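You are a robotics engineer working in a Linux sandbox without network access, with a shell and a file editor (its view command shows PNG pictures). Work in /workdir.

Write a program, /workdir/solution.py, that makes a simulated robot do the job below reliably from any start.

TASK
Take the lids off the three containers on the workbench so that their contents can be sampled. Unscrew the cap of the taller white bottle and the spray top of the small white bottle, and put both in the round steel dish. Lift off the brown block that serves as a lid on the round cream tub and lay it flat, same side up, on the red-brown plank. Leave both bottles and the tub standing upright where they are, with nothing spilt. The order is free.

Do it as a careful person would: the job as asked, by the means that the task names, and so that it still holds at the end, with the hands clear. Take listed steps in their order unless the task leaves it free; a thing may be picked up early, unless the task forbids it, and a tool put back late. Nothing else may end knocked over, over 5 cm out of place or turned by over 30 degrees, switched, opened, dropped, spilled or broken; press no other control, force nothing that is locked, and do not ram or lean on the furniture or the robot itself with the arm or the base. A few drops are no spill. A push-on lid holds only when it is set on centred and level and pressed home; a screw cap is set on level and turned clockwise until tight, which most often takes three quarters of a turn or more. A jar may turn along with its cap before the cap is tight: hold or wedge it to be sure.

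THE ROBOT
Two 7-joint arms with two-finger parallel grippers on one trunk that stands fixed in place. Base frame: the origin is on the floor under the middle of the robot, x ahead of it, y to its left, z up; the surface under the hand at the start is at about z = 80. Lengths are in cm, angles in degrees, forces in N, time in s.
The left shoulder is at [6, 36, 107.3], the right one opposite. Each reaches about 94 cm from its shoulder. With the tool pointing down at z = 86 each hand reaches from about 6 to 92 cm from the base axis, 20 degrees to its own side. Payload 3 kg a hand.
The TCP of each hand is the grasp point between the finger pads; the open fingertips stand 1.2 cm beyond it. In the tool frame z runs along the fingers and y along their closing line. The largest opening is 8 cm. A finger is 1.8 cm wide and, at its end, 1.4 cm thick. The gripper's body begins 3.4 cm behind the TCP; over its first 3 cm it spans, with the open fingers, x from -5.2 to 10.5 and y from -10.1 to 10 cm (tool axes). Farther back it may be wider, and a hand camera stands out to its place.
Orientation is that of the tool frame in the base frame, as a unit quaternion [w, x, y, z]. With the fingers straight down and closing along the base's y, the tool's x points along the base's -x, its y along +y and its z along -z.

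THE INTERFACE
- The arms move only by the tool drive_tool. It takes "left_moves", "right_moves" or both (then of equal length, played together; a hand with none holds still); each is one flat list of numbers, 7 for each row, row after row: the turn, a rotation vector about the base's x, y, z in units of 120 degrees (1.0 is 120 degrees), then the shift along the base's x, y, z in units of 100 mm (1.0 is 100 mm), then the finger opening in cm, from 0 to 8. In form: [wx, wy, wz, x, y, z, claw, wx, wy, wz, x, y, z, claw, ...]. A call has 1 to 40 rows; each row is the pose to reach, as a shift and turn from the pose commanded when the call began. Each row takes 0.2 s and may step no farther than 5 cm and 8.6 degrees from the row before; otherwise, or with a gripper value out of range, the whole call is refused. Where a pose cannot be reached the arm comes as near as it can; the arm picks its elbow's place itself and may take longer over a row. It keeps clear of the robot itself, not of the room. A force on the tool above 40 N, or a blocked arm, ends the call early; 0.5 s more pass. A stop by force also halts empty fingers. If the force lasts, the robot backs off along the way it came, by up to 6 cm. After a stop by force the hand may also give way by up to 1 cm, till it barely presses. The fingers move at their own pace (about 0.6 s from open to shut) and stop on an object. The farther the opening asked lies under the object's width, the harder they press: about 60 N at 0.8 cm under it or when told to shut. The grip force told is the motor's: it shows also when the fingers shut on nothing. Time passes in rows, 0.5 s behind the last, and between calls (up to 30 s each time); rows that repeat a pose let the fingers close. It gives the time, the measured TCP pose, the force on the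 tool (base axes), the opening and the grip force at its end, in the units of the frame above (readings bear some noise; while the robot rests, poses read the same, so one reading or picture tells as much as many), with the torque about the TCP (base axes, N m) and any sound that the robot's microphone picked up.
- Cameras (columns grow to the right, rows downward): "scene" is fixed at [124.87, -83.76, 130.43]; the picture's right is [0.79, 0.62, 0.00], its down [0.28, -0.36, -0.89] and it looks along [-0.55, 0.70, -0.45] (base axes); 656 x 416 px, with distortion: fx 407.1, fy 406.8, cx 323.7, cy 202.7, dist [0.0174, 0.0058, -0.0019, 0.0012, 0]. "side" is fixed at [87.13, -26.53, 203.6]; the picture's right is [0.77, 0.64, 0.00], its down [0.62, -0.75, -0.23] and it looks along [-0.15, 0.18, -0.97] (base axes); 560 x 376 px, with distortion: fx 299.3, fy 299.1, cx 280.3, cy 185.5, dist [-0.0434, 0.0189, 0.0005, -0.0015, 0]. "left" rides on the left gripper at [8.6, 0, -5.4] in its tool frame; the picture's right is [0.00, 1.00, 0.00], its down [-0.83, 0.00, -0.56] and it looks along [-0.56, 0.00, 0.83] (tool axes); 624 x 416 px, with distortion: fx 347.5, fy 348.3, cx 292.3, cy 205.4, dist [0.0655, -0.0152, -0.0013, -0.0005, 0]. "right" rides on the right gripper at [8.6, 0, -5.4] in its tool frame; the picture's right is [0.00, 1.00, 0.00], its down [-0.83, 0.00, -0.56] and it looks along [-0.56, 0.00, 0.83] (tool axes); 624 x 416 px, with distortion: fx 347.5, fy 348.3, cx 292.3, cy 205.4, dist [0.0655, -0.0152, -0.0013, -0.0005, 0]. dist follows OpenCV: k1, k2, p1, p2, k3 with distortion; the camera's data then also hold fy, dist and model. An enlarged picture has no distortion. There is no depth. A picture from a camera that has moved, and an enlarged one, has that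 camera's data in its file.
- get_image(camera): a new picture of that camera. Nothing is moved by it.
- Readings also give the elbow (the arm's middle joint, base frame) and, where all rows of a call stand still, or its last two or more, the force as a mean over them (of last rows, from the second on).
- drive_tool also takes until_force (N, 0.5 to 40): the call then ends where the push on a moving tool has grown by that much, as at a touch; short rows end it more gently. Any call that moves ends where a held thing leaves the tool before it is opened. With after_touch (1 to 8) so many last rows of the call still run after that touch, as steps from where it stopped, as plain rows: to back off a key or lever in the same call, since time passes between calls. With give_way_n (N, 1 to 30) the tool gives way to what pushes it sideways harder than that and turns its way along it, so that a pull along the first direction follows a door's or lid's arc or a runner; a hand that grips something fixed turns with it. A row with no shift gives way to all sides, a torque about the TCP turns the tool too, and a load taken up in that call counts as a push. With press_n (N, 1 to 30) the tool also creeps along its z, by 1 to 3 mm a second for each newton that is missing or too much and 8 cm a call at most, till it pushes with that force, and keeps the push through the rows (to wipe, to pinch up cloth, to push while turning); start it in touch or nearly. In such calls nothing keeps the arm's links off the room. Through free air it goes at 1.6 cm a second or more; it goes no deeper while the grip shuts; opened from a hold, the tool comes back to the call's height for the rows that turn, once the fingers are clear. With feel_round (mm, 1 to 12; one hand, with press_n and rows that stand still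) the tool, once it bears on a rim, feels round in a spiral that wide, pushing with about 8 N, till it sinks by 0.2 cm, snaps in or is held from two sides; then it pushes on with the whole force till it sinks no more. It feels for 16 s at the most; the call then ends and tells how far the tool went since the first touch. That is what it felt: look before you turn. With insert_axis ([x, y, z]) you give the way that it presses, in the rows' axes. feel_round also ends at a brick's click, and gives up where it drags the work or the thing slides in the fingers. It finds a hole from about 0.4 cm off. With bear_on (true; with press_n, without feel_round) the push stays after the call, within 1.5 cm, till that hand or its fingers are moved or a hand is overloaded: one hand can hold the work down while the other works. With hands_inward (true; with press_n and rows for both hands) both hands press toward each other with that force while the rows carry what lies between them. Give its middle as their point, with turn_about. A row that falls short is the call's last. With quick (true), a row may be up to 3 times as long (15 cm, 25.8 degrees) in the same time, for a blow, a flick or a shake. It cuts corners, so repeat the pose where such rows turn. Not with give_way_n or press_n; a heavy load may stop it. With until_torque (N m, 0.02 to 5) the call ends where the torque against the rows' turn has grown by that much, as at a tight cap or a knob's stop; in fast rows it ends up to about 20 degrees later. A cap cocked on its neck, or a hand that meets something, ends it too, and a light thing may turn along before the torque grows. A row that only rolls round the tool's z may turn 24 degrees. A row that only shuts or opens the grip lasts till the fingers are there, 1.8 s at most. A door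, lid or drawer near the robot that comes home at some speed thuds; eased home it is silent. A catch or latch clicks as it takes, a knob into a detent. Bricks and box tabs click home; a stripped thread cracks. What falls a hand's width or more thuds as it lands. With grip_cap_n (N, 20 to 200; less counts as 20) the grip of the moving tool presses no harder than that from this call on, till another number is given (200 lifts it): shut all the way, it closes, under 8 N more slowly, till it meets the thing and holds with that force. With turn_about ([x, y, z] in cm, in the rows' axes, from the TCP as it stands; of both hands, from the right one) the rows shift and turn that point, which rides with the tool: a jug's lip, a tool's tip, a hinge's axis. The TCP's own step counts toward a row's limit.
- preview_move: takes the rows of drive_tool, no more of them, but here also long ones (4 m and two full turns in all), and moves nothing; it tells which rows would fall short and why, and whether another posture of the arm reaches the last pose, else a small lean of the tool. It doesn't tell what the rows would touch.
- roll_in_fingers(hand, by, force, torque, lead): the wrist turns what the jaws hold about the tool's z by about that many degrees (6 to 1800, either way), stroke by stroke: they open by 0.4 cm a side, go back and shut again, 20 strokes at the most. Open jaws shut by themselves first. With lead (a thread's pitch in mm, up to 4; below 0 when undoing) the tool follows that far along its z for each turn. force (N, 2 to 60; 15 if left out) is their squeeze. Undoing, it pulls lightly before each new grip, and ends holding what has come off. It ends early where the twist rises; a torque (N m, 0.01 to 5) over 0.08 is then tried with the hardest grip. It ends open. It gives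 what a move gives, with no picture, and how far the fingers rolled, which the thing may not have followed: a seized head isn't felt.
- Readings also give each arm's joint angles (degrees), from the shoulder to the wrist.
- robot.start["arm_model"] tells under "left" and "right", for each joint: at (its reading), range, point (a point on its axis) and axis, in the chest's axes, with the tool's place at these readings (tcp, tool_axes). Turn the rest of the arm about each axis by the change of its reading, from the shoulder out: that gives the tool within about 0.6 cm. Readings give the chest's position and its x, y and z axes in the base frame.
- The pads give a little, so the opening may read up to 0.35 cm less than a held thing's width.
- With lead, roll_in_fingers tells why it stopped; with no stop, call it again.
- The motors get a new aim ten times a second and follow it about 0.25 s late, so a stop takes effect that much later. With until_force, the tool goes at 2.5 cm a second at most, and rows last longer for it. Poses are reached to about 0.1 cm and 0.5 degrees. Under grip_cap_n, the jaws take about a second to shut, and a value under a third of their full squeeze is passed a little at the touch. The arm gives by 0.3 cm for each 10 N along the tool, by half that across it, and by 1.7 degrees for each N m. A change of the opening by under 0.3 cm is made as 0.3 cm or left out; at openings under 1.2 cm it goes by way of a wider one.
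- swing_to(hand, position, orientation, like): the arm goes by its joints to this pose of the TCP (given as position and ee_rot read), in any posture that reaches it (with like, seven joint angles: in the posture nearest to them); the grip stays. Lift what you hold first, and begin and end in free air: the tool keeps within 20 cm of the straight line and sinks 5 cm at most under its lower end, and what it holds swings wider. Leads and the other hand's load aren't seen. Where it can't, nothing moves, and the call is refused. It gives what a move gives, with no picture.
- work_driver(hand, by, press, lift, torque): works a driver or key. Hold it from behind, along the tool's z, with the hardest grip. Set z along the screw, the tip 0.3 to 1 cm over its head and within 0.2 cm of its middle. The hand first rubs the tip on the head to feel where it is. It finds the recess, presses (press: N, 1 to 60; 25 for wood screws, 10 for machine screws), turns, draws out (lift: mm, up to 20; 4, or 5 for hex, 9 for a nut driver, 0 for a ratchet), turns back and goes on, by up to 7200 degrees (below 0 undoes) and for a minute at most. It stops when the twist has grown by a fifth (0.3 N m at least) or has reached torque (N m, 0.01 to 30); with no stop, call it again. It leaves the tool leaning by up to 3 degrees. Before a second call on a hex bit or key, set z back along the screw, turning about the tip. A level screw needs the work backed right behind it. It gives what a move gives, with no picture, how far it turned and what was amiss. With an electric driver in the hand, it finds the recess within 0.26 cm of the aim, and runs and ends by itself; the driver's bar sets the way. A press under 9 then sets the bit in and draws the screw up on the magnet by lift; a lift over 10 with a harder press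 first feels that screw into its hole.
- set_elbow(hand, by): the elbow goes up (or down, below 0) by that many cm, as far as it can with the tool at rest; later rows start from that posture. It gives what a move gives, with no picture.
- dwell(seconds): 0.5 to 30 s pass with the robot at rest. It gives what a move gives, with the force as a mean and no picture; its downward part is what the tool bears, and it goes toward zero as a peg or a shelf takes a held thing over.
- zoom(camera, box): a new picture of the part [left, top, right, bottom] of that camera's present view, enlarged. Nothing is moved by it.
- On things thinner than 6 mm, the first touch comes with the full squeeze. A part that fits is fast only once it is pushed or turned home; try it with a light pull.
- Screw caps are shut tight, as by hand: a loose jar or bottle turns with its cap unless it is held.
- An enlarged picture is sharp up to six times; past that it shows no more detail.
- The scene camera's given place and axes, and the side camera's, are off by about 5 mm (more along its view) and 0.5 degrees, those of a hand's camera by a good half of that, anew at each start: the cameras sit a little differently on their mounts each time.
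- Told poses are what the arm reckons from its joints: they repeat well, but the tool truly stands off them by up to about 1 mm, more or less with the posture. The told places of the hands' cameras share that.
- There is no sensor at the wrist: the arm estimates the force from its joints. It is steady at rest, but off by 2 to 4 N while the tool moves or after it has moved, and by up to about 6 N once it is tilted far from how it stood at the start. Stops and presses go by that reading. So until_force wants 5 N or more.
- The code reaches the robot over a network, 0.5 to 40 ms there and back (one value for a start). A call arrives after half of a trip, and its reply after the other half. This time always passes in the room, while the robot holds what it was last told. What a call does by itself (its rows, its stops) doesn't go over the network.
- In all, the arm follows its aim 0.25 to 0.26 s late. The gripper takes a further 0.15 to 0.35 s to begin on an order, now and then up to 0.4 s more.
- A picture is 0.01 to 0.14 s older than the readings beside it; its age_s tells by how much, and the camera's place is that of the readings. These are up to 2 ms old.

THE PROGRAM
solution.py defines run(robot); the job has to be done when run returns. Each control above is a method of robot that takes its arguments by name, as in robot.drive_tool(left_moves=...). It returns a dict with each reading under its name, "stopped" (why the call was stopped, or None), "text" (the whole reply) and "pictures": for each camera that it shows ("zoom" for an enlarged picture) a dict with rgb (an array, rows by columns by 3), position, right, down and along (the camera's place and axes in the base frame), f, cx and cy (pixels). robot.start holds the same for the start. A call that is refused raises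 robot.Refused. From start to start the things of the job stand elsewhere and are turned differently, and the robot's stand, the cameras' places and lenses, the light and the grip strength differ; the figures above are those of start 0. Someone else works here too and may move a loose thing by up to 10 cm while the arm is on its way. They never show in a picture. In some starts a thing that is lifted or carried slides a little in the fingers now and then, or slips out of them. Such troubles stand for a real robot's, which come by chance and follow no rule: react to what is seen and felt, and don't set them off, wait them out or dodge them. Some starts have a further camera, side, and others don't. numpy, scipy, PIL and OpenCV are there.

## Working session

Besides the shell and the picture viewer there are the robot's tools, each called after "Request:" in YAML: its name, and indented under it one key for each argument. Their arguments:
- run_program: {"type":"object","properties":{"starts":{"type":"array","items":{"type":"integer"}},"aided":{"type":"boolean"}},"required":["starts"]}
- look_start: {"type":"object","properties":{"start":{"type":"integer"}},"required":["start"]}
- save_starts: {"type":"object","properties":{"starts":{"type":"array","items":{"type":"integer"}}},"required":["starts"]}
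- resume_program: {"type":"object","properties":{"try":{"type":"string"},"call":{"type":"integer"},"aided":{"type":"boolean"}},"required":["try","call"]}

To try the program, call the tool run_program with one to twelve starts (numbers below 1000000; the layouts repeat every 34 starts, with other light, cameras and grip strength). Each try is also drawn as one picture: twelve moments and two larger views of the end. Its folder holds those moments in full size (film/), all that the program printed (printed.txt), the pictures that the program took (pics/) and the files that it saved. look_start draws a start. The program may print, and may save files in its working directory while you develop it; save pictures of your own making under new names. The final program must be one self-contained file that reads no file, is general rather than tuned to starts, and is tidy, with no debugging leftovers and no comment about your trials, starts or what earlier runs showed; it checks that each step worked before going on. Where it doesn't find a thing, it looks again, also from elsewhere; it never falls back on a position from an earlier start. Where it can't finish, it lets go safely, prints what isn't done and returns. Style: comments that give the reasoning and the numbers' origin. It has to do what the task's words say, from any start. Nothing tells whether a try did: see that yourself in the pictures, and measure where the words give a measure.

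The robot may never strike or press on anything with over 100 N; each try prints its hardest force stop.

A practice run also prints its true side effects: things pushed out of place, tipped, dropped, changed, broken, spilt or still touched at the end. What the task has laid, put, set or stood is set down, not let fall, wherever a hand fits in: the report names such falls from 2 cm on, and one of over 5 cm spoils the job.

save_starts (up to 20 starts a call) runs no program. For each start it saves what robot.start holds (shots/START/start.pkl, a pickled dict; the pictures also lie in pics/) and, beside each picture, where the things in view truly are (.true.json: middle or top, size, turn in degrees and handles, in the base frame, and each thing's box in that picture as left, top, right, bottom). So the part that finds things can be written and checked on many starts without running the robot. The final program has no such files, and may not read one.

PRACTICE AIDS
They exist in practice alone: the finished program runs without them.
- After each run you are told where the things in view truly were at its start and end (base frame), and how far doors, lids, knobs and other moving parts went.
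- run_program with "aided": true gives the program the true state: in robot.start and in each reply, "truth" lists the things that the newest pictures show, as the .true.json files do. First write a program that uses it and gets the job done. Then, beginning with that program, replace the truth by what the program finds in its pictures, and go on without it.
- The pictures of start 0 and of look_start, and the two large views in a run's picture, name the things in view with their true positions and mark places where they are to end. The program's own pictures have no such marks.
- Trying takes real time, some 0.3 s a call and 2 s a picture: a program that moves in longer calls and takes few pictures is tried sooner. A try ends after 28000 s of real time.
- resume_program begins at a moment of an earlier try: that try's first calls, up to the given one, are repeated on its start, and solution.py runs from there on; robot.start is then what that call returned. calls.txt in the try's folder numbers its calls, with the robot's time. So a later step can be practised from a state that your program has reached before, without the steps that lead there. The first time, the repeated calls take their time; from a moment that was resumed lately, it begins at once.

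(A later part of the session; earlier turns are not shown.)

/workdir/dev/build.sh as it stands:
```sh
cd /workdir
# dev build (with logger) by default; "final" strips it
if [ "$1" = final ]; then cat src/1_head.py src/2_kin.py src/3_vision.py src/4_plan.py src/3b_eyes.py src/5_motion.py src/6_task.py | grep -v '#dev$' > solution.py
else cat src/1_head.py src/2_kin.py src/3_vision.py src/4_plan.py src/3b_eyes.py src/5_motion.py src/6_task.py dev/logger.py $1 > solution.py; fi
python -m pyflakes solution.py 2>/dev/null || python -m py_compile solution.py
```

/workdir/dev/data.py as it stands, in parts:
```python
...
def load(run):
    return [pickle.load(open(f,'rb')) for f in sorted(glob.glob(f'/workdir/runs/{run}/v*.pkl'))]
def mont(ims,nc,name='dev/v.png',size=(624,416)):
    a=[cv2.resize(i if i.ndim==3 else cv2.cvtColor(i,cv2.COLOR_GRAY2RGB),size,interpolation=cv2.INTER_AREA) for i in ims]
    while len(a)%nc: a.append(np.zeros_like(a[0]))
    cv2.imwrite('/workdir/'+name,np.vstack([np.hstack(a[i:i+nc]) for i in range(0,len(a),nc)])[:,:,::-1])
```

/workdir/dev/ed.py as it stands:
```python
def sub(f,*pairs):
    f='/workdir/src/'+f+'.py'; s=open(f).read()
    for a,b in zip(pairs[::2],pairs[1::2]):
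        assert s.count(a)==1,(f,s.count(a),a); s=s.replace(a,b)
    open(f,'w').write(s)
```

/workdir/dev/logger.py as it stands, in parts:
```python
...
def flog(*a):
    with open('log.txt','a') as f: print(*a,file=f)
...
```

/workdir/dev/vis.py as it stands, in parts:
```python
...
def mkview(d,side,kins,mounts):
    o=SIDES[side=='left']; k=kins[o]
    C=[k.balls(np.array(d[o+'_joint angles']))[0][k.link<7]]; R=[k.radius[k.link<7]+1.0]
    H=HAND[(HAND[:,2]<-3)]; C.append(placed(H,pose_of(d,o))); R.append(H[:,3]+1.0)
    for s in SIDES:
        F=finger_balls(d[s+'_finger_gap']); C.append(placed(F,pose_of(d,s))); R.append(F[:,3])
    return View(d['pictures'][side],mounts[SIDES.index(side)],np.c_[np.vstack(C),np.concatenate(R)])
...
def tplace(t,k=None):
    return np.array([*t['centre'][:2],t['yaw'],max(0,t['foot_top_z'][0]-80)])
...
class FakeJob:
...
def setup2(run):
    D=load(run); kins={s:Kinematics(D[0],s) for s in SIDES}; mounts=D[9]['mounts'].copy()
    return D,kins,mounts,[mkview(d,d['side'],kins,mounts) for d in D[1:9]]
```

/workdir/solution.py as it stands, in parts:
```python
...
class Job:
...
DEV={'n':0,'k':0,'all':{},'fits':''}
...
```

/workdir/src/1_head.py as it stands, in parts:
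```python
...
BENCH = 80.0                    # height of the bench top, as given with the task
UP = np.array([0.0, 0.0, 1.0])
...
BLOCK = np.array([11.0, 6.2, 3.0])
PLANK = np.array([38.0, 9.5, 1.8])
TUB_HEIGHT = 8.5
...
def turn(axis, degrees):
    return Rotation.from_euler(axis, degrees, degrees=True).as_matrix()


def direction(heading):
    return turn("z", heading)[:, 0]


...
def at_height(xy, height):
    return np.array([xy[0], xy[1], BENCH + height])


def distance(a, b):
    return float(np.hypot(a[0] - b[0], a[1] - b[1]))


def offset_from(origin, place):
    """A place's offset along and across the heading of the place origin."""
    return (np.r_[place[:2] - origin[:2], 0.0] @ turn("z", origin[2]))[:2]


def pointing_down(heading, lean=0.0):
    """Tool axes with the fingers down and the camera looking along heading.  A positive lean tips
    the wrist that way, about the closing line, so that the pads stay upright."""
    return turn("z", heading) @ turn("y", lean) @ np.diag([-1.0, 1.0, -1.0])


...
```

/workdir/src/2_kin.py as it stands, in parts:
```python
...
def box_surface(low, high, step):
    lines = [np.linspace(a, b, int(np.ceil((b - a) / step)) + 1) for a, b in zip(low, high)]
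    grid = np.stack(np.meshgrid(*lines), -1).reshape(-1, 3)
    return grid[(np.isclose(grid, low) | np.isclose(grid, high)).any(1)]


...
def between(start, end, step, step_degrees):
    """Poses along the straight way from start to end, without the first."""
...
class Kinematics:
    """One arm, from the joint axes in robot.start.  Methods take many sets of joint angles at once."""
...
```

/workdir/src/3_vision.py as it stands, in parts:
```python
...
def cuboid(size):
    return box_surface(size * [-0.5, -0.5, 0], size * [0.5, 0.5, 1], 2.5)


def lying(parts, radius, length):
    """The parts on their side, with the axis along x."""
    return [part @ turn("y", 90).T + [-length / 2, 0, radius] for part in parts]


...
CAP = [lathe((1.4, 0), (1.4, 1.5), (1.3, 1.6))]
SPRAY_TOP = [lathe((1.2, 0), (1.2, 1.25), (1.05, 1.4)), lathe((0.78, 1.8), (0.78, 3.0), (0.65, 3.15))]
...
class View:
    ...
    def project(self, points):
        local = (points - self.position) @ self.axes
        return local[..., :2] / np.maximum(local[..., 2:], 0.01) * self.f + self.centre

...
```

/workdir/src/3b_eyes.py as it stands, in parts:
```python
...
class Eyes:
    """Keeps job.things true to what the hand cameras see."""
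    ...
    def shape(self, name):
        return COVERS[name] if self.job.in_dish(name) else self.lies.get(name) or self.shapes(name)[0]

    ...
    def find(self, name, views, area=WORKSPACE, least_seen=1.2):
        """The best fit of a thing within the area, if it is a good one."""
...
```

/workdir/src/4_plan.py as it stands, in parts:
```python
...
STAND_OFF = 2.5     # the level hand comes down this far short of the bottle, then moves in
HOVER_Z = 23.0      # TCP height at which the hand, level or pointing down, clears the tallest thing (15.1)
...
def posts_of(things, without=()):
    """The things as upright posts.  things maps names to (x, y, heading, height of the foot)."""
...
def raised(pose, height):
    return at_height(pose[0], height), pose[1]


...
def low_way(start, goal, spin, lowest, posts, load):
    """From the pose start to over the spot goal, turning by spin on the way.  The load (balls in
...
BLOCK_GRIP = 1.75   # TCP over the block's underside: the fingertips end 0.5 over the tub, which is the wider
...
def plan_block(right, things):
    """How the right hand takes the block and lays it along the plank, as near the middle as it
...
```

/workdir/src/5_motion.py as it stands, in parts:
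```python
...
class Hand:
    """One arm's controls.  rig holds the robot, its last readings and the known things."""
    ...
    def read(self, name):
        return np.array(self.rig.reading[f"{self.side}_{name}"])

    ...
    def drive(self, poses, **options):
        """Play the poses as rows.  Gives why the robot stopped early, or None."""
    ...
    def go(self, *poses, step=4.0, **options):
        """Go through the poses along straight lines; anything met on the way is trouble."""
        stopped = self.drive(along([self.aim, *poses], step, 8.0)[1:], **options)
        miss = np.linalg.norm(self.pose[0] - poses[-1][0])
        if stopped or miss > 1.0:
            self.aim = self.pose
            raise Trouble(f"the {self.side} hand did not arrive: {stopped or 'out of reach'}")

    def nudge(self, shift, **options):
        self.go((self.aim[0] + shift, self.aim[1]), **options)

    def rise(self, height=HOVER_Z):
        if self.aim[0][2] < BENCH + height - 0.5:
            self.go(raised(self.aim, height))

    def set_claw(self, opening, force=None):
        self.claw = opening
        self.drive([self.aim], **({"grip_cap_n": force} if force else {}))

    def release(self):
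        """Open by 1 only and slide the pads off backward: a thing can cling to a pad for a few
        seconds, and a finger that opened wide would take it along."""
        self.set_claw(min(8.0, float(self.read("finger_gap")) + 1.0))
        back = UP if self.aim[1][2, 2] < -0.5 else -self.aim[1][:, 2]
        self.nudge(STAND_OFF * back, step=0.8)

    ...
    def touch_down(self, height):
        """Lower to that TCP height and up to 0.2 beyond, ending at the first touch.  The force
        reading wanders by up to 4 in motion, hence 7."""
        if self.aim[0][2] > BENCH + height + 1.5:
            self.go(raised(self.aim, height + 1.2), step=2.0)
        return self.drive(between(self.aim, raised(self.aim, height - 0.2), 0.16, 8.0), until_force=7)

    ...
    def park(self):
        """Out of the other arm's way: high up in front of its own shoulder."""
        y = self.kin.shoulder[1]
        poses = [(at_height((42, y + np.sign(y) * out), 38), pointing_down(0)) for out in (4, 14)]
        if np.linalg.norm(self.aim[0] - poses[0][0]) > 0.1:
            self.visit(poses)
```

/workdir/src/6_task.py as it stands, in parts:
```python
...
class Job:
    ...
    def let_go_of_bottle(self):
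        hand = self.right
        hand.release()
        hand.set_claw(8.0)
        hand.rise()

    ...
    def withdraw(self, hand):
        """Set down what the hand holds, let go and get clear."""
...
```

```bash
cd /workdir; sh dev/build.sh final; cat dev/vis.py dev/data.py; ls runs | tail -22; python - <<'E'
import pickle,glob
for d in sorted(glob.glob('runs/02[23]_start*')):
    seen=set()
    for f in sorted(glob.glob(d+'/v*.pkl'))[1:]:
        r=pickle.load(open(f,'rb')); A=r['all']
        for k in ('cap','spray top','block'):
            if k in A and A[k]['tilt']>8 and A[k]['centre'][2]<83.5:
                key=(k,round(A[k]['tilt']/4))
                if key not in seen: seen.add(key); print(d[-12:],f[-8:],k,A[k]['centre'],A[k]['tilt'])
E
```

```text
import sys,time; sys.path.insert(0,'/workdir/dev')
from data import *
for f in('1_head','2_kin','3_vision','4_plan','3b_eyes'): exec(compile(open(f'/workdir/src/{f}.py').read(),f,'exec'))
SIDES=('left','right')
def pose_of(d,s):
    w,x,y,z=d[s+'_ee_rot']; return np.array(d[s+'_position']),Rotation.from_quat([x,y,z,w]).as_matrix()
def mkview(d,side,kins,mounts):
    o=SIDES[side=='left']; k=kins[o]
    C=[k.balls(np.array(d[o+'_joint angles']))[0][k.link<7]]; R=[k.radius[k.link<7]+1.0]
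    H=HAND[(HAND[:,2]<-3)]; C.append(placed(H,pose_of(d,o))); R.append(H[:,3]+1.0)
    for s in SIDES:
        F=finger_balls(d[s+'_finger_gap']); C.append(placed(F,pose_of(d,s))); R.append(F[:,3])
    return View(d['pictures'][side],mounts[SIDES.index(side)],np.c_[np.vstack(C),np.concatenate(R)])
def setup(run):
    D=load(run); kins={s:Kinematics(D[0],s) for s in SIDES}; mounts=np.zeros((2,6))
    V=[mkview(D[0],s,kins,mounts) for s in SIDES]+[mkview(d,d['side'],kins,mounts) for d in D[1:] if d['tag']=='survey']
    return D,kins,mounts,V
def tplace(t,k=None):
    return np.array([*t['centre'][:2],t['yaw'],max(0,t['foot_top_z'][0]-80)])
RUNS=['016_start2']+[f'017_start{s}' for s in(3,6,7,8,9,11,12,13,16,19)]

class FakeJob:
    def __init__(s): s.things={}; s.opened=set(); s.lost=set()
    def knows(s,n): return n in s.things and n not in s.lost
    def in_dish(s,lid): return lid in TOPS and s.knows(lid) and s.things[lid][3]==DISH_FLOOR
def log(e,tag,name,fits):
    e.last_fits=fits if tag=='dish' else sorted(fits,key=lambda f:-f.support)
def setup2(run):
    D=load(run); kins={s:Kinematics(D[0],s) for s in SIDES}; mounts=D[9]['mounts'].copy()
    return D,kins,mounts,[mkview(d,d['side'],kins,mounts) for d in D[1:9]]
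import pickle,glob,numpy as np,cv2
def load(run):
    return [pickle.load(open(f,'rb')) for f in sorted(glob.glob(f'/workdir/runs/{run}/v*.pkl'))]
def mont(ims,nc,name='dev/v.png',size=(624,416)):
    a=[cv2.resize(i if i.ndim==3 else cv2.cvtColor(i,cv2.COLOR_GRAY2RGB),size,interpolation=cv2.INTER_AREA) for i in ims]
    while len(a)%nc: a.append(np.zeros_like(a[0]))
    cv2.imwrite('/workdir/'+name,np.vstack([np.hstack(a[i:i+nc]) for i in range(0,len(a),nc)])[:,:,::-1])
017_start6
017_start7
017_start8
017_start9
018_start8
019_start8
020_start13
021_start15
021_start17
021_start18
021_start20
021_start21
021_start22
021_start23
021_start24
022_start25
023_start25
023_start26
023_start27
023_start28
023_start29
023_start30
/023_start25 v044.pkl spray top [56.7, 48.2, 81.3] 105
/023_start26 v013.pkl block [68.5, -27.6, 82.4] 18
/023_start26 v034.pkl spray top [69.9, 29.7, 81.3] 105
/023_start28 v013.pkl block [77.3, -10.5, 82.8] 14
/023_start28 v023.pkl cap [63.5, 30.1, 80.8] 180
/023_start28 v039.pkl spray top [58.4, 43.3, 81.7] 104
/023_start29 v013.pkl block [79.7, -17.9, 82.5] 168
/023_start30 v013.pkl block [73.6, -24.6, 82.6] 24
```

```bash
cd /workdir/dev; python - <<'E'
from ed import sub
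sub('3_vision','''def lying(parts, radius, length):
    """The parts on their side, with the axis along x."""
    return [part @ turn("y", 90).T + [-length / 2, 0, radius] for part in parts]
''','''def lying(parts, droop):
    """The parts on their side, with the axis along x and its far end drooping by that many degrees."""
    parts = [part @ turn("y", 90 + droop).T for part in parts]
    low, high = np.vstack(parts).min(0), np.vstack(parts).max(0)
    return [part - [(low[0] + high[0]) / 2, 0, low[2]] for part in parts]
''','lying(CAP, 1.4, 1.6)','lying(CAP, 0)','lying(SPRAY_TOP, 1.2, 3.2)','lying(SPRAY_TOP, 15)')
E
cat > v11.py <<'E'
from vis import *
for run,rng in(('023_start25',range(44,56)),('023_start26',range(34,41)),('023_start28',range(39,46))):
    D,kins,mounts,over=setup2(run)
    job=FakeJob(); e=Eyes(job); e.overview=over; views=[]; ims=[]
    for i in rng:
        if i>=len(D): break
        d=D[i]; job.things.clear(); job.things.update({k:v for k,v in d['things'].items() if k!='spray top'}); job.opened=d['opened']
        if 'hunt' not in d['tag'] : continue
        views.append(mkview(d,d['side'],kins,mounts)); T=d['all']['spray top']['centre']
        for name,vs in(('one',views[-1:]),('all',views[-4:])):
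            f=e.find('spray top',vs,least_seen=.5)
            print(run,i,name,[(f"s{f.support:.2f} b{f.blank:.2f} v{f.seen:.1f} e{distance(f.place,T):.1f} h{len(f.shape.headings)}") for f in e.last_fits[:2]])
        if run=='023_start25':
            p=views[-1].project(np.array(T)); im=d['pictures'][d['side']]['rgb']
            if 0<p[0]<624 and 0<p[1]<416: ims.append(cv2.getRectSubPix(im,(90,60),tuple(map(float,p))))
    if ims: mont(ims,3,size=(360,240))
E
python v11.py
```

```text
023_start25 46 one ['s0.57 b0.16 v1.0 e0.4 h1', 's0.34 b0.08 v1.0 e2.0 h1']
023_start25 46 all ['s0.57 b0.16 v1.0 e0.4 h1', 's0.34 b0.08 v1.0 e2.0 h1']
023_start25 47 one ['s0.99 b0.00 v1.0 e0.7 h12', 's0.47 b0.18 v1.0 e0.4 h1']
023_start25 47 all ['s0.93 b0.07 v2.0 e0.8 h12', 's0.41 b0.17 v2.0 e0.2 h1']
023_start25 48 one []
023_start25 48 all ['s0.79 b0.20 v3.0 e0.8 h12', 's0.27 b0.33 v3.0 e0.2 h1']
023_start25 49 one ['s0.42 b0.48 v1.0 e0.6 h12']
023_start25 49 all ['s0.69 b0.30 v4.0 e0.7 h12', 's0.25 b0.43 v4.0 e0.2 h1']
023_start25 50 one ['s1.00 b0.00 v1.0 e0.8 h12', 's0.58 b0.18 v1.0 e0.4 h1']
023_start25 50 all ['s0.72 b0.27 v4.0 e0.7 h12', 's0.34 b0.46 v4.0 e0.4 h1']
023_start25 51 one []
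023_start25 51 all ['s0.66 b0.34 v3.2 e0.7 h12']
023_start25 52 one []
023_start25 52 all []
023_start25 53 one []
023_start25 53 all []
023_start25 54 one []
023_start25 54 all []
023_start25 55 one []
023_start25 55 all []
023_start26 36 one ['s0.68 b0.00 v1.0 e0.4 h1', 's0.48 b0.02 v1.0 e0.3 h12']
023_start26 36 all ['s0.68 b0.00 v1.0 e0.4 h1', 's0.48 b0.02 v1.0 e0.3 h12']
023_start26 37 one ['s0.93 b0.00 v1.0 e0.6 h12', 's0.56 b0.00 v1.0 e0.5 h1']
023_start26 37 all ['s0.96 b0.00 v2.0 e0.6 h12', 's0.51 b0.01 v2.0 e0.5 h1']
```

```bash
cd /workdir/dev; python - <<'E'
from ed import sub
sub('5_motion','''        if self.aim[0][2] > BENCH + height + 1.5:
            self.go(raised(self.aim, height + 1.2), step=2.0)
        return self.drive(''','''        return self.drive(''')
sub('4_plan','''def block_way(grasp, things, shift, spin):
    """From the grasp to the pose in which the block lies on the plank, shift from its middle."""
    block, plank = things["block"], things["plank"]
    corners = box_surface(-BLOCK / 2, BLOCK / 2, 3.1) @ turn("z", block[2]).T + at_height(block, block[3] + BLOCK[2] / 2)
    load = np.c_[(corners - grasp[0]) @ grasp[1], np.zeros(len(corners))]
    goal = plank[:2] + shift * direction(plank[2])[:2]
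    way = low_way(grasp, goal, spin, PLANK[2] + BLOCK_GRIP + 1.5, posts_of(things, ("block", "plank")), load)
    return way + [raised(way[-1], PLANK[2] + BLOCK_GRIP)]
''','''def block_grip(things):
    """The TCP height at which the block is taken, and that of its lowest edge.  One that has slipped
    out by the plank may lean on that one's edge; the fingertips then stay 0.25 over the plank."""
    block = things["block"]
    by_plank = (np.abs(offset_from(things["plank"], block)) < PLANK[:2] / 2 + BLOCK[0] / 2 + 1).all()
    if by_plank and block[3] < TUB_HEIGHT:
        return PLANK[2] + 1.2 + 0.25, 0.0
    return block[3] + BLOCK_GRIP, block[3]


def block_way(grasp, things, shift, spin):
    """From the grasp to the pose in which the block lies on the plank, shift from its middle."""
    block, plank = things["block"], things["plank"]
    height, foot = block_grip(things)
    corners = cuboid(BLOCK) @ turn("z", block[2]).T + at_height(block, foot)
    load = np.c_[(corners - grasp[0]) @ grasp[1], np.zeros(len(corners))]
    goal = plank[:2] + shift * direction(plank[2])[:2]
    way = low_way(grasp, goal, spin, PLANK[2] + height - foot + 1.5, posts_of(things, ("block", "plank")), load)
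    return way + [raised(way[-1], PLANK[2] + BLOCK_GRIP)]
''','''(0, -12, 12, -24, 24)):''','''(0, -12, 12, -24, 24)):''',
'''grasp = at_height(block, block[3] + BLOCK_GRIP), pointing_down(heading, lean)''','''grasp = at_height(block, block_grip(things)[0]), pointing_down(heading, lean)''')
sub('6_task','''        for over in (HOVER_Z - planned["block"][3] - BLOCK_GRIP, 5.5):
            hand.go((grasp[0] + over * UP, grasp[1]))
''','''        for height in (HOVER_Z, grasp[0][2] - BENCH + 5.5):
            hand.go(raised(grasp, height))
''','''    def withdraw(self, hand):
        """Set down what the hand holds, let go and get clear."""
        hand.aim = hand.pose
        if hand.aim[1][2, 2] > -0.5 and hand.aim[0][2] < BENCH + 10:
            self.let_go_of_bottle()
        elif hand.aim[0][2] < BENCH + HOVER_Z - 0.5 or hand.claw == 0:
            if hand.claw == 0 and hand.read("finger_gap") > 1.0:
                hand.drive(between(hand.aim, raised(hand.aim, 1.3), 0.4, 8.0), until_force=7)
            hand.release()
            hand.rise()
        hand.park()

''','','''        """Withdraw both hands, the upper one first."""
        for hand in (self.left, self.right):
            try:
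                self.withdraw(hand)
            except Trouble as trouble:
                print(trouble)
''','''        """Let go and withdraw both hands, the upper one first.  One stage's failure does not bar the next."""
        for hand, stage in itertools.product((self.left, self.right), (Hand.give_up, Hand.rise, Hand.park)):
            hand.aim = hand.pose
            try:
                stage(hand)
            except Trouble as trouble:
                print(trouble)
''','''    def let_go_of_bottle(self):
        hand = self.right
        hand.release()
        hand.set_claw(8.0)
        hand.rise()

''','','''        self.let_go_of_bottle()
''','''        self.right.release()
        self.right.rise()
''')
sub('5_motion','''        back = UP if self.aim[1][2, 2] < -0.5 else -self.aim[1][:, 2]
        self.nudge(STAND_OFF * back, step=0.8)
''','''        if self.is_level:
            self.nudge(-STAND_OFF * self.aim[1][:, 2], step=0.8)
            self.set_claw(8.0)          # the fingertips are still beside the bottle as they rise
        else:
            self.nudge(STAND_OFF * UP, step=0.8)

    def give_up(self):
        """Set down whatever the hand holds where it is, and let go."""
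        if self.claw == 0 and not self.is_level and self.read("finger_gap") > 1.0:
            self.touch_down(1.5)
        if self.claw == 0 or self.aim[0][2] < BENCH + HOVER_Z - 0.5:
            self.release()
''','''    def holds(self, width):''','''    @property
    def is_level(self):
        return self.aim[1][2, 2] > -0.5

    def holds(self, width):''')
E
cd ..; grep -n "out of reach" -B12 runs/023_start26/log.txt | head -5; cat runs/023_start26/printed.txt; grep -n "STOP\|STEP\|DROP\|JUMP" runs/023_start26/log.txt | head -30 | cut -c1-220
```

```text
the right hand did not arrive: out of reach; looking again
the right hand did not arrive: out of reach
the right hand did not arrive: stopped in row 1 (right hand): the force on the tool changed by as much as was asked; the commanded pose now lies on the row's line, as far along as the tool got; looking again
injected drop; looking again
injected drop; looking again
the right hand did not arrive: stopped in row 1 (right hand): the force on the tool changed by as much as was asked; the commanded pose now lies on the row's line, as far along as the tool got; looking again
the left arm's swing was stopped: stopped (right hand): the force on the tool passed its limit at 40 N (the readings are from after the stop); the commanded pose is now the measured one
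the right hand did not arrive: stopped in row 1 (right hand): the force on the tool changed by as much as was asked; the commanded pose now lies on the row's line, as far along as the tool got; looking again
the right hand did not arrive: stopped in row 1 (right hand): the force on the tool changed by as much as was asked; the commanded pose now lies on the row's line, as far along as the tool got; looking again
the left arm's swing was stopped: stopped (right hand): the force on the tool passed its limit at 40 N (the readings are from after the stop); the commanded pose is now the measured one
not done: the block is not on the plank
1:STEP the bench has not been looked over call 0 t 0.0
7:STEP the block is not on the plank call 24 t 22.3
12:DROP block [ 65.63 -23.15  84.99]
13:JUMP call 42 lay_block/carry/set_claw/drive block  3.0 [65.6, -23.3, 84.8] [67.5, -23.9, 82.5] 20
14:JUMP call 44 carry/carry/go/drive block held 2.1 [67.5, -23.9, 82.5] [67.7, -27.5, 83.3] 0
15:JUMP call 46 release/nudge/go/drive block  0.9 [67.9, -27.4, 83.0] [68.5, -27.6, 82.4] 18
16:STEP the block is not on the plank call 47 t 63.0
22:   STOP call 69 work/lay_block/go/drive stopped in row 1 (right hand): the force on the tool changed by as much as was asked; the commanded pose now l
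23:JUMP call 71 release/nudge/go/drive block  1.1 [68.9, -27.5, 82.3] [69.7, -27.3, 81.5] 0
24:STEP the tall bottle is still shut call 74 t 93.2
38:DROP cap [65.29 35.57 87.05]
39:JUMP call 123 put_in_dish/carry/set_claw/drive cap  5.9 [65.3, 35.6, 86.8] [65.4, 37.6, 81.2] 0
40:STEP the cap is not in the dish call 137 t 182.4
44:STEP the tall bottle is not back in its place call 143 t 187.3
46:STEP the spray bottle is still shut call 146 t 190.2
60:DROP spray top [67.04 18.3  95.96]
61:JUMP call 195 put_in_dish/carry/set_claw/drive spray top  18.2 [67.0, 18.3, 95.7] [69.6, 29.4, 81.5] 90
62:STEP the spray top is not in the dish call 209 t 283.2
74:STEP the spray bottle is not back in its place call 242 t 322.5
76:STEP the block is not on the plank call 245 t 325.5
81:   STOP call 262 work/lay_block/go/drive stopped in row 1 (right hand): the force on the tool changed by as much as was asked; the commanded pose now l
82:   STOP call 263 withdraw/park/visit/travel stopped (right hand): the force on the tool passed its limit at 40 N (the readings are from after the stop); t
83:STEP the block is not on the plank call 268 t 348.6
88:   STOP call 285 work/lay_block/go/drive stopped in row 1 (right hand): the force on the tool changed by as much as was asked; the commanded pose now l
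89:STEP the block is not on the plank call 290 t 371.6
94:   STOP call 305 work/lay_block/go/drive stopped in row 1 (right hand): the force on the tool changed by as much as was asked; the commanded pose now l
95:   STOP call 306 withdraw/park/visit/travel stopped (right hand): the force on the tool passed its limit at 40 N (the readings are from after the stop); t
96:STEP inspect call 311 t 394.2
```

```bash
cd /workdir; ls runs/023_start26 | grep -v pkl; sed -n 40,48p runs/023_start26/calls.txt | cut -c1-420
```

```text
calls.txt
film
film.png
log.txt
pics
printed.txt
solution.py
40 52.4 s drive_tool
41 55.1 s drive_tool
42 56.2 s drive_tool
43 57.7 s drive_tool
44 58.8 s drive_tool
45 60.4 s drive_tool
46 61.7 s drive_tool
47 63.0 s drive_tool
48 63.7 s drive_tool
```

```bash
cd /workdir; cp runs/023_start26/solution.py solution.py; cat >> solution.py <<'E'

_c=Job.call
def _call(self,control,**a):
    out=_c(self,control,**a)
    if DEV['n']>=42:
        k=[k for k in a if 'moves' in k]
        print(DEV['n']+1,control,np.round(a[k[0]][-7:],3) if k else '',self.right.aim[0].round(2),self.reading['text'][:560].replace('\n',' | ') if DEV['n'] in(43,45) else self.reading['right_position'])
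    if DEV['n']>=46: raise SystemError('end')
    return out
Job.call=_call
_run=run
def run(robot):
    try: _run(robot)
    except SystemError: pass
E
```

```text
(no output)
```

Request:
run_program:
  starts: [26]
  aided: true

```text
start 26: the program ran to its end; ended at 59 s after 47 calls; force stops 0; side effects: sanding block doesn't lie flat; picture: runs/024_start26/film.png
truly, at the start (base frame, cm): refill bottle middle [60.3, 20.8, 87.4], turned 11.0 degrees; steel parts dish middle [65.8, 40.3, 81.9], turned 4.0 degrees; small spray bottle middle [67.1, 2.8, 85.1], turned -42.0 degrees; sanding block middle [68.0, -10.0, 90.0], turned 90.0 degrees; hardwood plank middle [63.0, -36.5, 80.9], turned 103.0 degrees; bottle cap middle [60.3, 20.8, 94.3], turned 11.0 degrees; spray button middle [67.1, 2.8, 91.5], slid to -0.0 (shut 0.0, open 0.4); sprayer collar middle [67.1, 2.8, 89.8], turned -42.0 degrees; screw tub middle [68.0, -10.0, 84.3], turned 90.0 degrees
truly, at the end (base frame, cm): refill bottle middle [60.3, 20.8, 87.4], turned 11.0 degrees; steel parts dish middle [65.8, 40.3, 81.9], turned 4.0 degrees; small spray bottle middle [67.1, 2.8, 85.1], turned -42.0 degrees; sanding block middle [67.6, -27.2, 82.7], turned 91.0 degrees; hardwood plank middle [62.8, -36.6, 80.9], turned 104.0 degrees; screw tub middle [68.0, -10.0, 84.3], turned 90.0 degrees; spray button middle [67.1, 2.8, 91.5], slid to -0.0 (shut 0.0, open 0.4); sprayer collar middle [67.1, 2.8, 89.8], turned -42.0 degrees; bottle cap middle [60.3, 20.8, 94.3], turned 11.0 degrees
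truly, parts that move: spray button slides from 0 (shut) to 4 (open) mm: -0 at the start, -0 to -0 on the way, -0 at the end
43 drive_tool [0.   0.   0.   0.   0.   0.   7.69] [ 65.54 -23.1   85.05] [65.53, -23.11, 85.09]
44 drive_tool [ 0.     0.     0.025 -0.103 -0.571  0.     0.   ] [ 65.54 -23.1   85.05] t: 55.1 | left_position: [41.98, 40.05, 117.98] | left_ee_rot: [-0.002, 0.0, 1.0, 0.001] | left_contact_force: [0.6, -0.4, 1.1] | left_wrist_torque: [0.05, 0.2, 0.03] | left_finger_gap: 7.99 | left_finger_force: 0.0 | left_joint angles: [-6.2, -35.7, -0.1, 136.4, -0.2, 79.5, -6.2] | left_elbow: [-5.72, 34.71, 137.81] | right_position: [64.77, -28.72, 86.01] | right_ee_rot: [-0.007, 0.763, -0.646, 0.004] | right_contact_force: [0.3, 2.1, 16.3] | right_wrist_torque: [-0.08, -0.14, -0.02] | right_finger_gap: 0.0 | right_finger_force: 43.8 | right_joint angles: [3.8, 24.8, 3.2, 118.9, -2
injected drop; looking again
45 drive_tool [0. 0. 0. 0. 0. 0. 1.] [ 64.77 -28.72  86.01] [64.8, -28.74, 86.06]
46 drive_tool [0.   0.   0.   0.   0.   0.25 1.  ] [ 64.77 -28.72  86.01] t: 58.0 | left_position: [42.03, 40.02, 117.97] | left_ee_rot: [-0.002, 0.0, 1.0, 0.001] | left_contact_force: [1.5, -0.2, 1.3] | left_wrist_torque: [0.1, 0.31, -0.02] | left_finger_gap: 7.99 | left_finger_force: 0.0 | left_joint angles: [-6.2, -35.7, -0.1, 136.4, -0.2, 79.5, -6.2] | left_elbow: [-5.72, 34.71, 137.81] | right_position: [64.47, -28.83, 87.56] | right_ee_rot: [-0.001, 0.762, -0.647, -0.001] | right_contact_force: [1.0, 0.5, -1.4] | right_wrist_torque: [-0.06, 0.02, 0.11] | right_finger_gap: 1.01 | right_finger_force: 0.0 | right_joint angles: [3.6, 22.7, 3.4, 119.0, -2
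the right hand did not arrive: out of reach
47 drive_tool [0.    0.    0.    0.    0.    1.544 1.   ] [ 64.47 -28.83  87.56] [64.44, -28.83, 103.01]
```

```bash
cd /workdir/dev; python - <<'E'
from ed import sub
sub('5_motion','''    def rise(self, height=HOVER_Z):''','''    def descend(self, pose):
        """The last few cm down round a thing.  Should a finger land on something, the hand backs off at once."""
        start = self.aim
        try:
            self.go(pose, until_force=10)
        except Trouble:
            self.drive(between(self.aim, start, 2.0, 8.0))
            raise

    def rise(self, height=HOVER_Z):''')
sub('6_task','''        hand.go(grasp, until_force=10)
        hand.set_claw(0.0, force=200)
        if not hand.holds(BLOCK[1])''','''        hand.descend(grasp)
        hand.set_claw(0.0, force=200)
        if not hand.holds(BLOCK[1])''','hand.go((at_height(place, height), axes), until_force=10)','hand.descend((at_height(place, height), axes))',
'hand.go((top, first), until_force=10)','hand.descend((top, first))','hand.go(grasp, until_force=10)','hand.descend(grasp)')
E
cat > inj_move.py <<'E'

_view=Job.view; _moved=set()
def view(self,hand,name):
    out=_view(self,hand,name)
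    rng=np.random.default_rng(int(abs(self.robot.start['right_position'][0]*100))+len(name)*7+ord(name[0]))
    if name not in _moved and name!='tub' and rng.random()<PROB:
        _moved.add(name); keys=('block','tub') if name=='block' else (name,)
        for _ in range(200):
            d=np.r_[rng.uniform(4,10)*direction(rng.uniform(0,360))[:2],0,0]
            mine=posts_of({k:self.things[k]+d for k in keys}); rest=posts_of(self.things,keys+(('block',) if name=='plank' and self.things['block'][3]<5 else ()))
            if (np.linalg.norm(mine[:,None,:2]-rest[:,:2],axis=-1)-mine[:,2:3]-rest[:,2]).min()>1: break
        for k in keys: self.things[k]=self.things[k]+d
        flog('STEP MOVE',name,d.round(1))
    return out
Job.view=view
PROB=1.0
E
cd ..; sh dev/build.sh dev/inj_move.py
```

```text
(no output)
```

Request:
run_program:
  starts: [31]
  aided: true

```text
start 31: the program ran to its end; ended at 410 s after 304 calls; force stops 0; side effects: none; picture: runs/025_start31/film.png
truly, at the start (base frame, cm): refill bottle middle [60.3, 27.4, 87.4], turned 5.0 degrees; steel parts dish middle [75.1, 44.3, 81.9], turned -86.0 degrees; small spray bottle middle [81.3, 13.4, 85.1], turned 27.0 degrees; sanding block middle [78.0, -5.0, 90.0], turned 90.0 degrees; hardwood plank middle [81.3, -37.5, 80.9], turned 85.0 degrees; bottle cap middle [60.3, 27.4, 94.3], turned 5.0 degrees; screw tub middle [78.0, -5.0, 84.3], turned 90.0 degrees; spray button middle [81.3, 13.4, 91.5], slid to -0.0 (shut 0.0, open 0.4); sprayer collar middle [81.3, 13.4, 89.8], turned 27.0 degrees
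truly, at the end (base frame, cm): refill bottle middle [60.3, 27.4, 87.4], turned 5.0 degrees; steel parts dish middle [75.1, 44.3, 81.9], turned -86.0 degrees; small spray bottle middle [81.2, 13.4, 85.1], turned 25.0 degrees; sanding block middle [81.2, -37.5, 83.3], turned 84.0 degrees; hardwood plank middle [81.3, -37.5, 80.9], turned 85.0 degrees
truly, parts that move: spray button slides from 0 (shut) to 4 (open) mm: -0 at the start, -0 to -0 on the way, -0 at the end
no way to take the block to the plank; looking again
the tall bottle has been moved; looking again
the spray bottle has been moved; looking again
```

```bash
cd /workdir; cut -c1-170 runs/025_start31/log.txt | grep -v "stroke\|pull" | awk 'NR>7' | tr -s ' ' | tr '\n' ';' | cut -c1-3800
```

```text
 p9 plank s1.00 v1.0 e0.22;STEP MOVE plank [ 3.3 -3.3 0. 0. ]; p10 block s0.99 v1.0 e0.19;STEP MOVE block [4.9 6.6 0. 0. ];STEP the block is not on the plank call 32 t 41.5; p11 plank s0.83 v1.0 e2.78; find p11 plank: [ 81.1 -37.6 84.7 0. ] red18 s1.00 v1.0 e0.20 | [ 81.7 -31.6 84.8 0. ] red18 s0.76 v1.0 e5.94; p11 passing tub s0.00 v0.4 e8.24; find p11 tub: [78. -4.6 0. 0. ] pale1 s0.39 v0.6 e0.37; find p13 tub: [77.9 -4.9 0. 0. ] pale1 s0.61 v1.7 e0.13; p14 block s0.11 v1.0 e8.74; find p14 block: [77.9 -5.2 89.9 8.5] cork12 s0.94 v1.0 e0.21 | [75.8 -7.5 -1.7 8.5] cork12 s0.64 v1.0 e3.36; p15 block s1.00 v1.0 e0.20; p16 block s1.00 v0.9 e0.17; p17 plank s1.00 v0.1 e0.16; p18 block s1.00 v1.0 e0.16; p19 plank s1.00 v0.9 e0.21;STEP the tall bottle is still shut call 69 t 86.7; p20 dish s1.00 v1.0 e0.24;STEP MOVE dish [-9.1 -0.6 0. 0. ]; p21 tall bottle s1.00 v1.0 e0.03; p21 passing dish s0.00 v1.0 e9.29; find p21 dish: [74.9 44.3 0. 0. ] pale1 s0.93 v0.8 e0.24 | [74.8 44.3 0. 0. ] pale1 s0.92 v0.8 e0.26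;STEP MOVE tall bottle [2.8 7.8 0. 0. ]; p22 tall bottle s0.02 v1.0 e8.10; find p22 tall bottle: [60.3 27.4 0. 0. ] pale1 s1.00 v0.9 e0.04 | [60.3 27.5 0. 0. ] pale1 s1.00 v0.9 e0.11;STEP the tall bottle is still shut call 91 t 115.7; p23 dish s0.99 v1.0 e0.21; p24 tall bottle s0.99 v1.0 e0.03; p25 tall bottle s0.92 v1.0 e0.05; p26 tall bottle s0.97 v1.0 e0.04; p27 tall bottle s0.96 v0.7 e0.17; p29 dish s1.00 v0.6 e0.07; p30 dish s1.00 v0.8 e0.09; p30 sharp cap s0.106 v1;STEP the tall bottle is not back in its place call 145 t 195.3; p31 tall bottle s0.99 v1.0 e0.09;STEP the spray bottle is still shut call 151 t 202.7; p32 dish s1.00 v1.0 e0.24; p33 spray bottle s1.00 v1.0 e0.07;STEP MOVE spray bottle [-4.4 8.8 0. 0. ]; p34 spray bottle s0.02 v1.0 e10.17; find p34 spray bottle: [81.3 13.4 0. 0. ] pale1 s0.98 v1.0 e0.04 | [81.3 13.4 0. 0. ] pale1 s0.95 v1.0 e0.06;STEP the spray bottle is still shut call 163 t 218.2; p35 dish s0.99 v1.0 e0.22; p36 spray bottle s1.00 v1.0 e0.09; p37 spray bottle s1.00 v1.0 e0.08; p37 passing tall bottle s0.92 v0.6 e0.21; p38 spray bottle s0.93 v1.0 e0.10; p39 spray bottle s1.00 v1.0 e0.04; p40 spray bottle s0.91 v1.0 e0.05; p41 spray bottle s0.91 v1.0 e0.07; p42 spray bottle s0.82 v0.9 e0.16; p42 passing dish s0.58 v0.7 e0.24; p44 dish s1.00 v0.6 e0.11; p45 dish s1.00 v0.8 e0.12; p45 sharp spray top s0.061 v1;STEP the spray bottle is not back in its place call 258 t 353.9; p46 spray bottle s0.97 v1.0 e0.02; p47 spray bottle s0.97 v1.0 e0.04; p48 spray bottle s0.86 v1.0 e0.06; p49 spray bottle s1.00 v1.0 e0.08;STEP inspect call 281 t 384.6; p50 tall bottle s0.99 v1.0 e0.06; p51 spray bottle s0.99 v1.0 e0.07; p52 dish s1.00 v1.0 e0.22; p53 tub s1.00 v1.0 e0.05; p54 plank s1.00 v0.9 e0.21; p55 block s0.99 v1.0 e0.28;
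```

View /workdir/runs/025_start31/film.png

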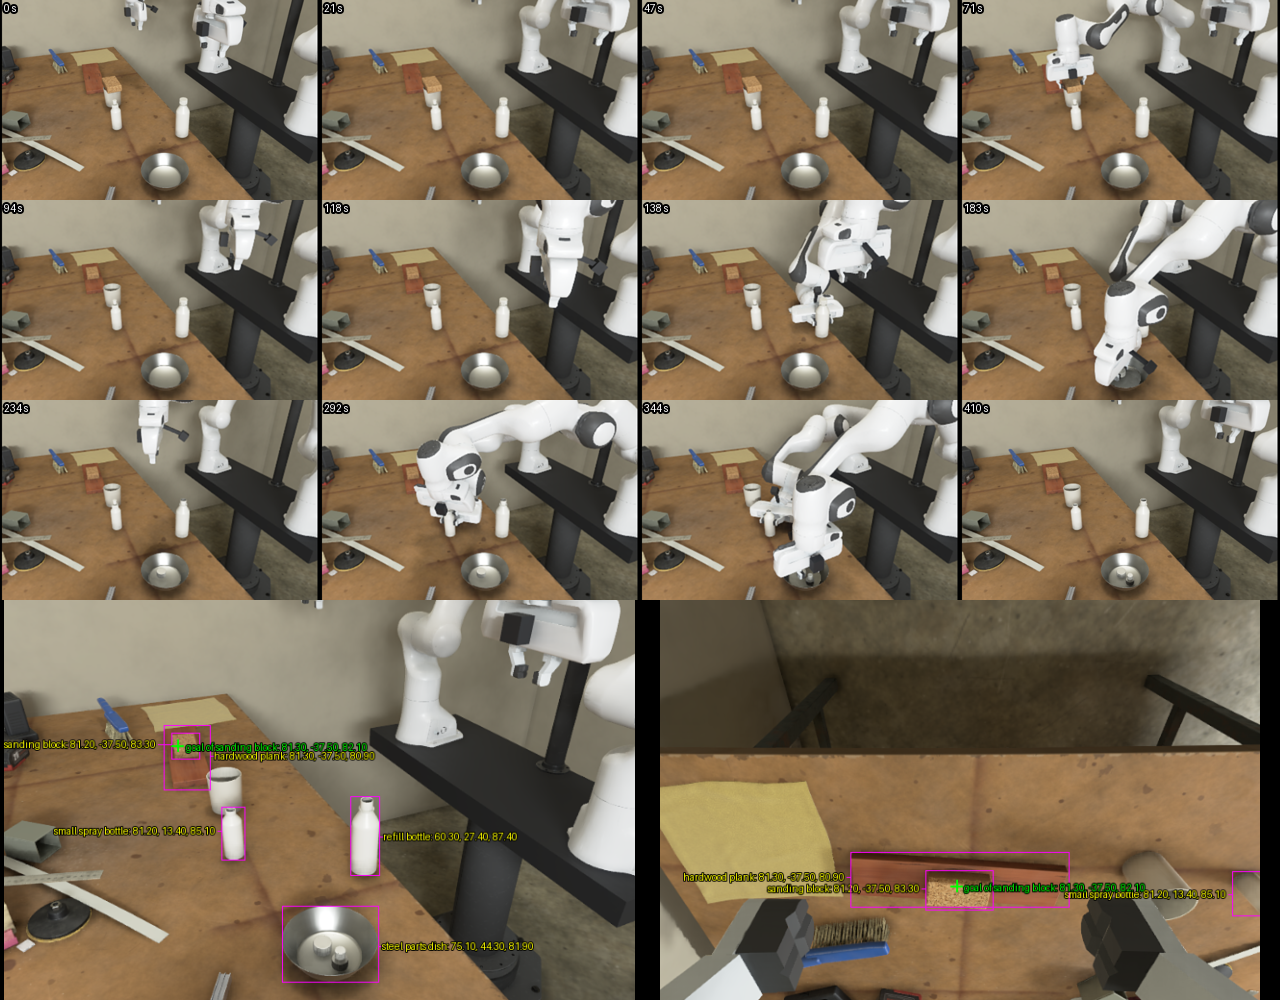

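```bash
cd /workdir/dev; cat t3.py; cat > t4.py <<'E'
import sys,json,pickle,glob,time
from vis import *
NAMES={'refill bottle':'tall bottle','small spray bottle':'spray bottle','steel parts dish':'dish','screw tub':'tub','sanding block':'block','hardwood plank':'plank'}
def layout(s):
    st=pickle.load(open(f'/workdir/shots/{s}/start.pkl','rb')); T={}
    for f in glob.glob(f'/workdir/shots/{s}/pics/*.true.json'):
        J=json.load(open(f)); J=J['things'] if isinstance(J,dict) else J
        for t in J:
            if t['name'] in NAMES: T[NAMES[t['name']]]=tplace(t)
    T['block'][3]=TUB_HEIGHT
    for k in T:
        if k!='block': T[k][3]=0
    return st,T
def moved(T,name,rng):
    keys=('block','tub') if name=='block' else (name,)
    for _ in range(500):
        d=np.r_[rng.uniform(4,10)*direction(rng.uniform(0,360))[:2],0,0]
        mine=posts_of({k:T[k]+d for k in keys}); rest=posts_of(T,keys)
        if (np.linalg.norm(mine[:,None,:2]-rest[:,:2],axis=-1)-mine[:,2:3]-rest[:,2]).min()>1: break
    return {k:v+d*(k in keys) for k,v in T.items()},d
if __name__=='__main__':
    rng=np.random.default_rng(0); bad=collections.Counter(); n=collections.Counter()
    for s in range(34):
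        st,T=layout(s); R=Kinematics(st,'right')
        if len(T)<6: print(s,'incomplete'); continue
        for name in('block','plank','spray bottle','block'):
            M,d=moved(T,name,rng); n[name]+=1
            if plan_block(R,M) is None: bad[name]+=1; print(s,name,d[:2].round(),{k:M[k][:3].round().tolist() for k in('block','plank','spray bottle')},flush=True)
    print(bad,n)
E
ls ../shots/3/pics | head; timeout 560 python t4.py
```

```text
import sys,json,glob,pickle,time
for f in('1_head','2_kin','4_plan'): exec(open(f'src/{f}.py').read())
N={'refill bottle':'tall bottle','small spray bottle':'spray bottle','steel parts dish':'dish','screw tub':'tub','sanding block':'block','hardwood plank':'plank'}
for s in range(int(sys.argv[1]),34,2):
    st=pickle.load(open(f'shots/{s}/start.pkl','rb'))
    T={N[t['name']]:np.array([*t['centre'][:2],t['yaw'],0]) for f in glob.glob(f'shots/{s}/pics/*.true.json') for t in json.load(open(f))['things'] if t['name'] in N}
    T['block']=T['plank']+[0,0,0,1.8]
    L,R=Kinematics(st,'left'),Kinematics(st,'right'); out=f'{s:2d}'
    for n,b in BOTTLES.items():
        t=time.time(); posts=posts_of(T,[n]); xy=T[n][:2]
        o=plan_opening(L,R,b,xy,posts); out+=f' | {xy}'
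        if not o:
            sp=plan_station(L,R,b,xy,posts,lambda p:p[0]>53)
            if sp is None: out+=' NONE'; continue
            out+=f' MOVE {distance(sp,xy):.0f}'; o=plan_opening(L,R,b,sp,posts)
        out+=f' m{o.merit:.1f} h{o.hold_heading} s{o.stroke} l{o.turn_lean:.0f} {time.time()-t:.0f}s'
    print(out,flush=True)
000_left.json
000_left.png
000_left.true.json
000_right.json
000_right.png
000_right.true.json
000_scene.json
000_scene.png
000_scene.true.json
000_side.json
3 block [-3.  7.] {'block': [65.0, 7.0, 90.0], 'plank': [68.0, -32.0, 174.0], 'spray bottle': [69.0, 25.0, 91.0]}
5 block [9. 3.] {'block': [87.0, 3.0, 90.0], 'plank': [68.0, -32.0, 127.0], 'spray bottle': [75.0, 38.0, 163.0]}
5 block [5. 2.] {'block': [83.0, 2.0, 90.0], 'plank': [68.0, -32.0, 127.0], 'spray bottle': [75.0, 38.0, 163.0]}
7 block [5. 4.] {'block': [83.0, -1.0, 90.0], 'plank': [64.0, -22.0, 82.0], 'spray bottle': [59.0, 36.0, 75.0]}
8 block [ 9. -2.] {'block': [82.0, -2.0, 90.0], 'plank': [72.0, -32.0, 158.0], 'spray bottle': [66.0, 25.0, 166.0]}
10 block [8. 1.] {'block': [81.0, 1.0, 90.0], 'plank': [59.0, -12.0, -98.0], 'spray bottle': [60.0, 12.0, -110.0]}
11 block [9. 4.] {'block': [82.0, -1.0, 90.0], 'plank': [67.0, -34.0, 99.0], 'spray bottle': [69.0, 12.0, -77.0]}
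15 block [7. 7.] {'block': [85.0, 2.0, 90.0], 'plank': [78.0, -37.0, -71.0], 'spray bottle': [66.0, 20.0, -66.0]}
16 block [2. 5.] {'block': [80.0, 0.0, 90.0], 'plank': [71.0, -34.0, -153.0], 'spray bottle': [77.0, 16.0, 8.0]}
23 block [1. 9.] {'block': [74.0, -1.0, 90.0], 'plank': [82.0, -20.0, -1.0], 'spray bottle': [77.0, 17.0, -56.0]}
28 block [8. 5.] {'block': [81.0, -0.0, 90.0], 'plank': [78.0, -18.0, -179.0], 'spray bottle': [56.0, 22.0, -159.0]}
29 block [3. 9.] {'block': [81.0, -1.0, 90.0], 'plank': [78.0, -27.0, 161.0], 'spray bottle': [73.0, 11.0, 171.0]}
Counter({'block': 12}) Counter({'block': 68, 'plank': 34, 'spray bottle': 34})
```

```bash
cd /workdir/dev; python - <<'E'
from ed import sub
sub('4_plan','''    for shift, lean in itertools.product((0, 3, 6, 9, 11.5, -4, -8), (0, -12, 12, -24, 24)):''',
'''    # Leaning adds reach.  Beyond these angles the hand's camera or body would meet the plank or the block.
    for lean, shift in itertools.product((0, -12, 12, -24, 24, 35), (0, 3, 6, 9, 11.5, -4, -8)):''')
E
sed -i 's/^    for lean, shift in itertools.product((0, -12, 12, -24, 24, 35), (0, 3, 6, 9, 11.5, -4, -8)):/    for shift, lean in itertools.product((0, 3, 6, 9, 11.5, -4, -8), (0, -12, 12, -24, 24, 35)):/' ../src/4_plan.py
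cat > t5.py <<'E'
from t4 import *
for s,d in((3,(-3,7)),(5,(9,3)),(5,(5,2)),(7,(5,4)),(8,(9,-2)),(10,(8,1)),(11,(9,4)),(15,(7,7)),(16,(2,5)),(23,(1,9)),(28,(8,5)),(29,(3,9))):
    st,T=layout(s); R=Kinematics(st,'right')
    for k in('block','tub'): T[k]=T[k]+[*d,0,0]
    p=plan_block(R,T); q=plan_block(R,{k:T[k] for k in('block','tub','plank')}) if p is None else p
    print(s,T['block'][:2],p is not None,'alone',q is not None,T['tall bottle'][:2],T['spray bottle'][:2],flush=True)
E
python t5.py
```

```text
3 [65.  7.] False alone True [55.1  7.4] [68.6 24.7]
5 [87.  3.] False alone False [75.1 18.7] [75.2 37.5]
5 [83.  2.] False alone False [75.1 18.7] [75.2 37.5]
7 [83. -1.] False alone False [75.5 29.1] [58.9 36.2]
8 [82. -2.] True alone True [65.7 11.7] [65.5 25. ]
10 [81.  1.] True alone True [61.2 35.8] [59.7 12.4]
11 [82. -1.] True alone True [70.6 33.9] [69. 12.]
15 [85.  2.] False alone False [59.9  6.5] [66.1 19.7]
16 [80.  0.] True alone True [63.1  7.2] [77.2 15.6]
23 [74. -1.] False alone True [64.7 -0.6] [77.4 16.7]
28 [81.  0.] True alone True [63.  11.6] [55.5 22.2]
29 [81. -1.] True alone True [65.3  5.8] [72.6 10.6]
```

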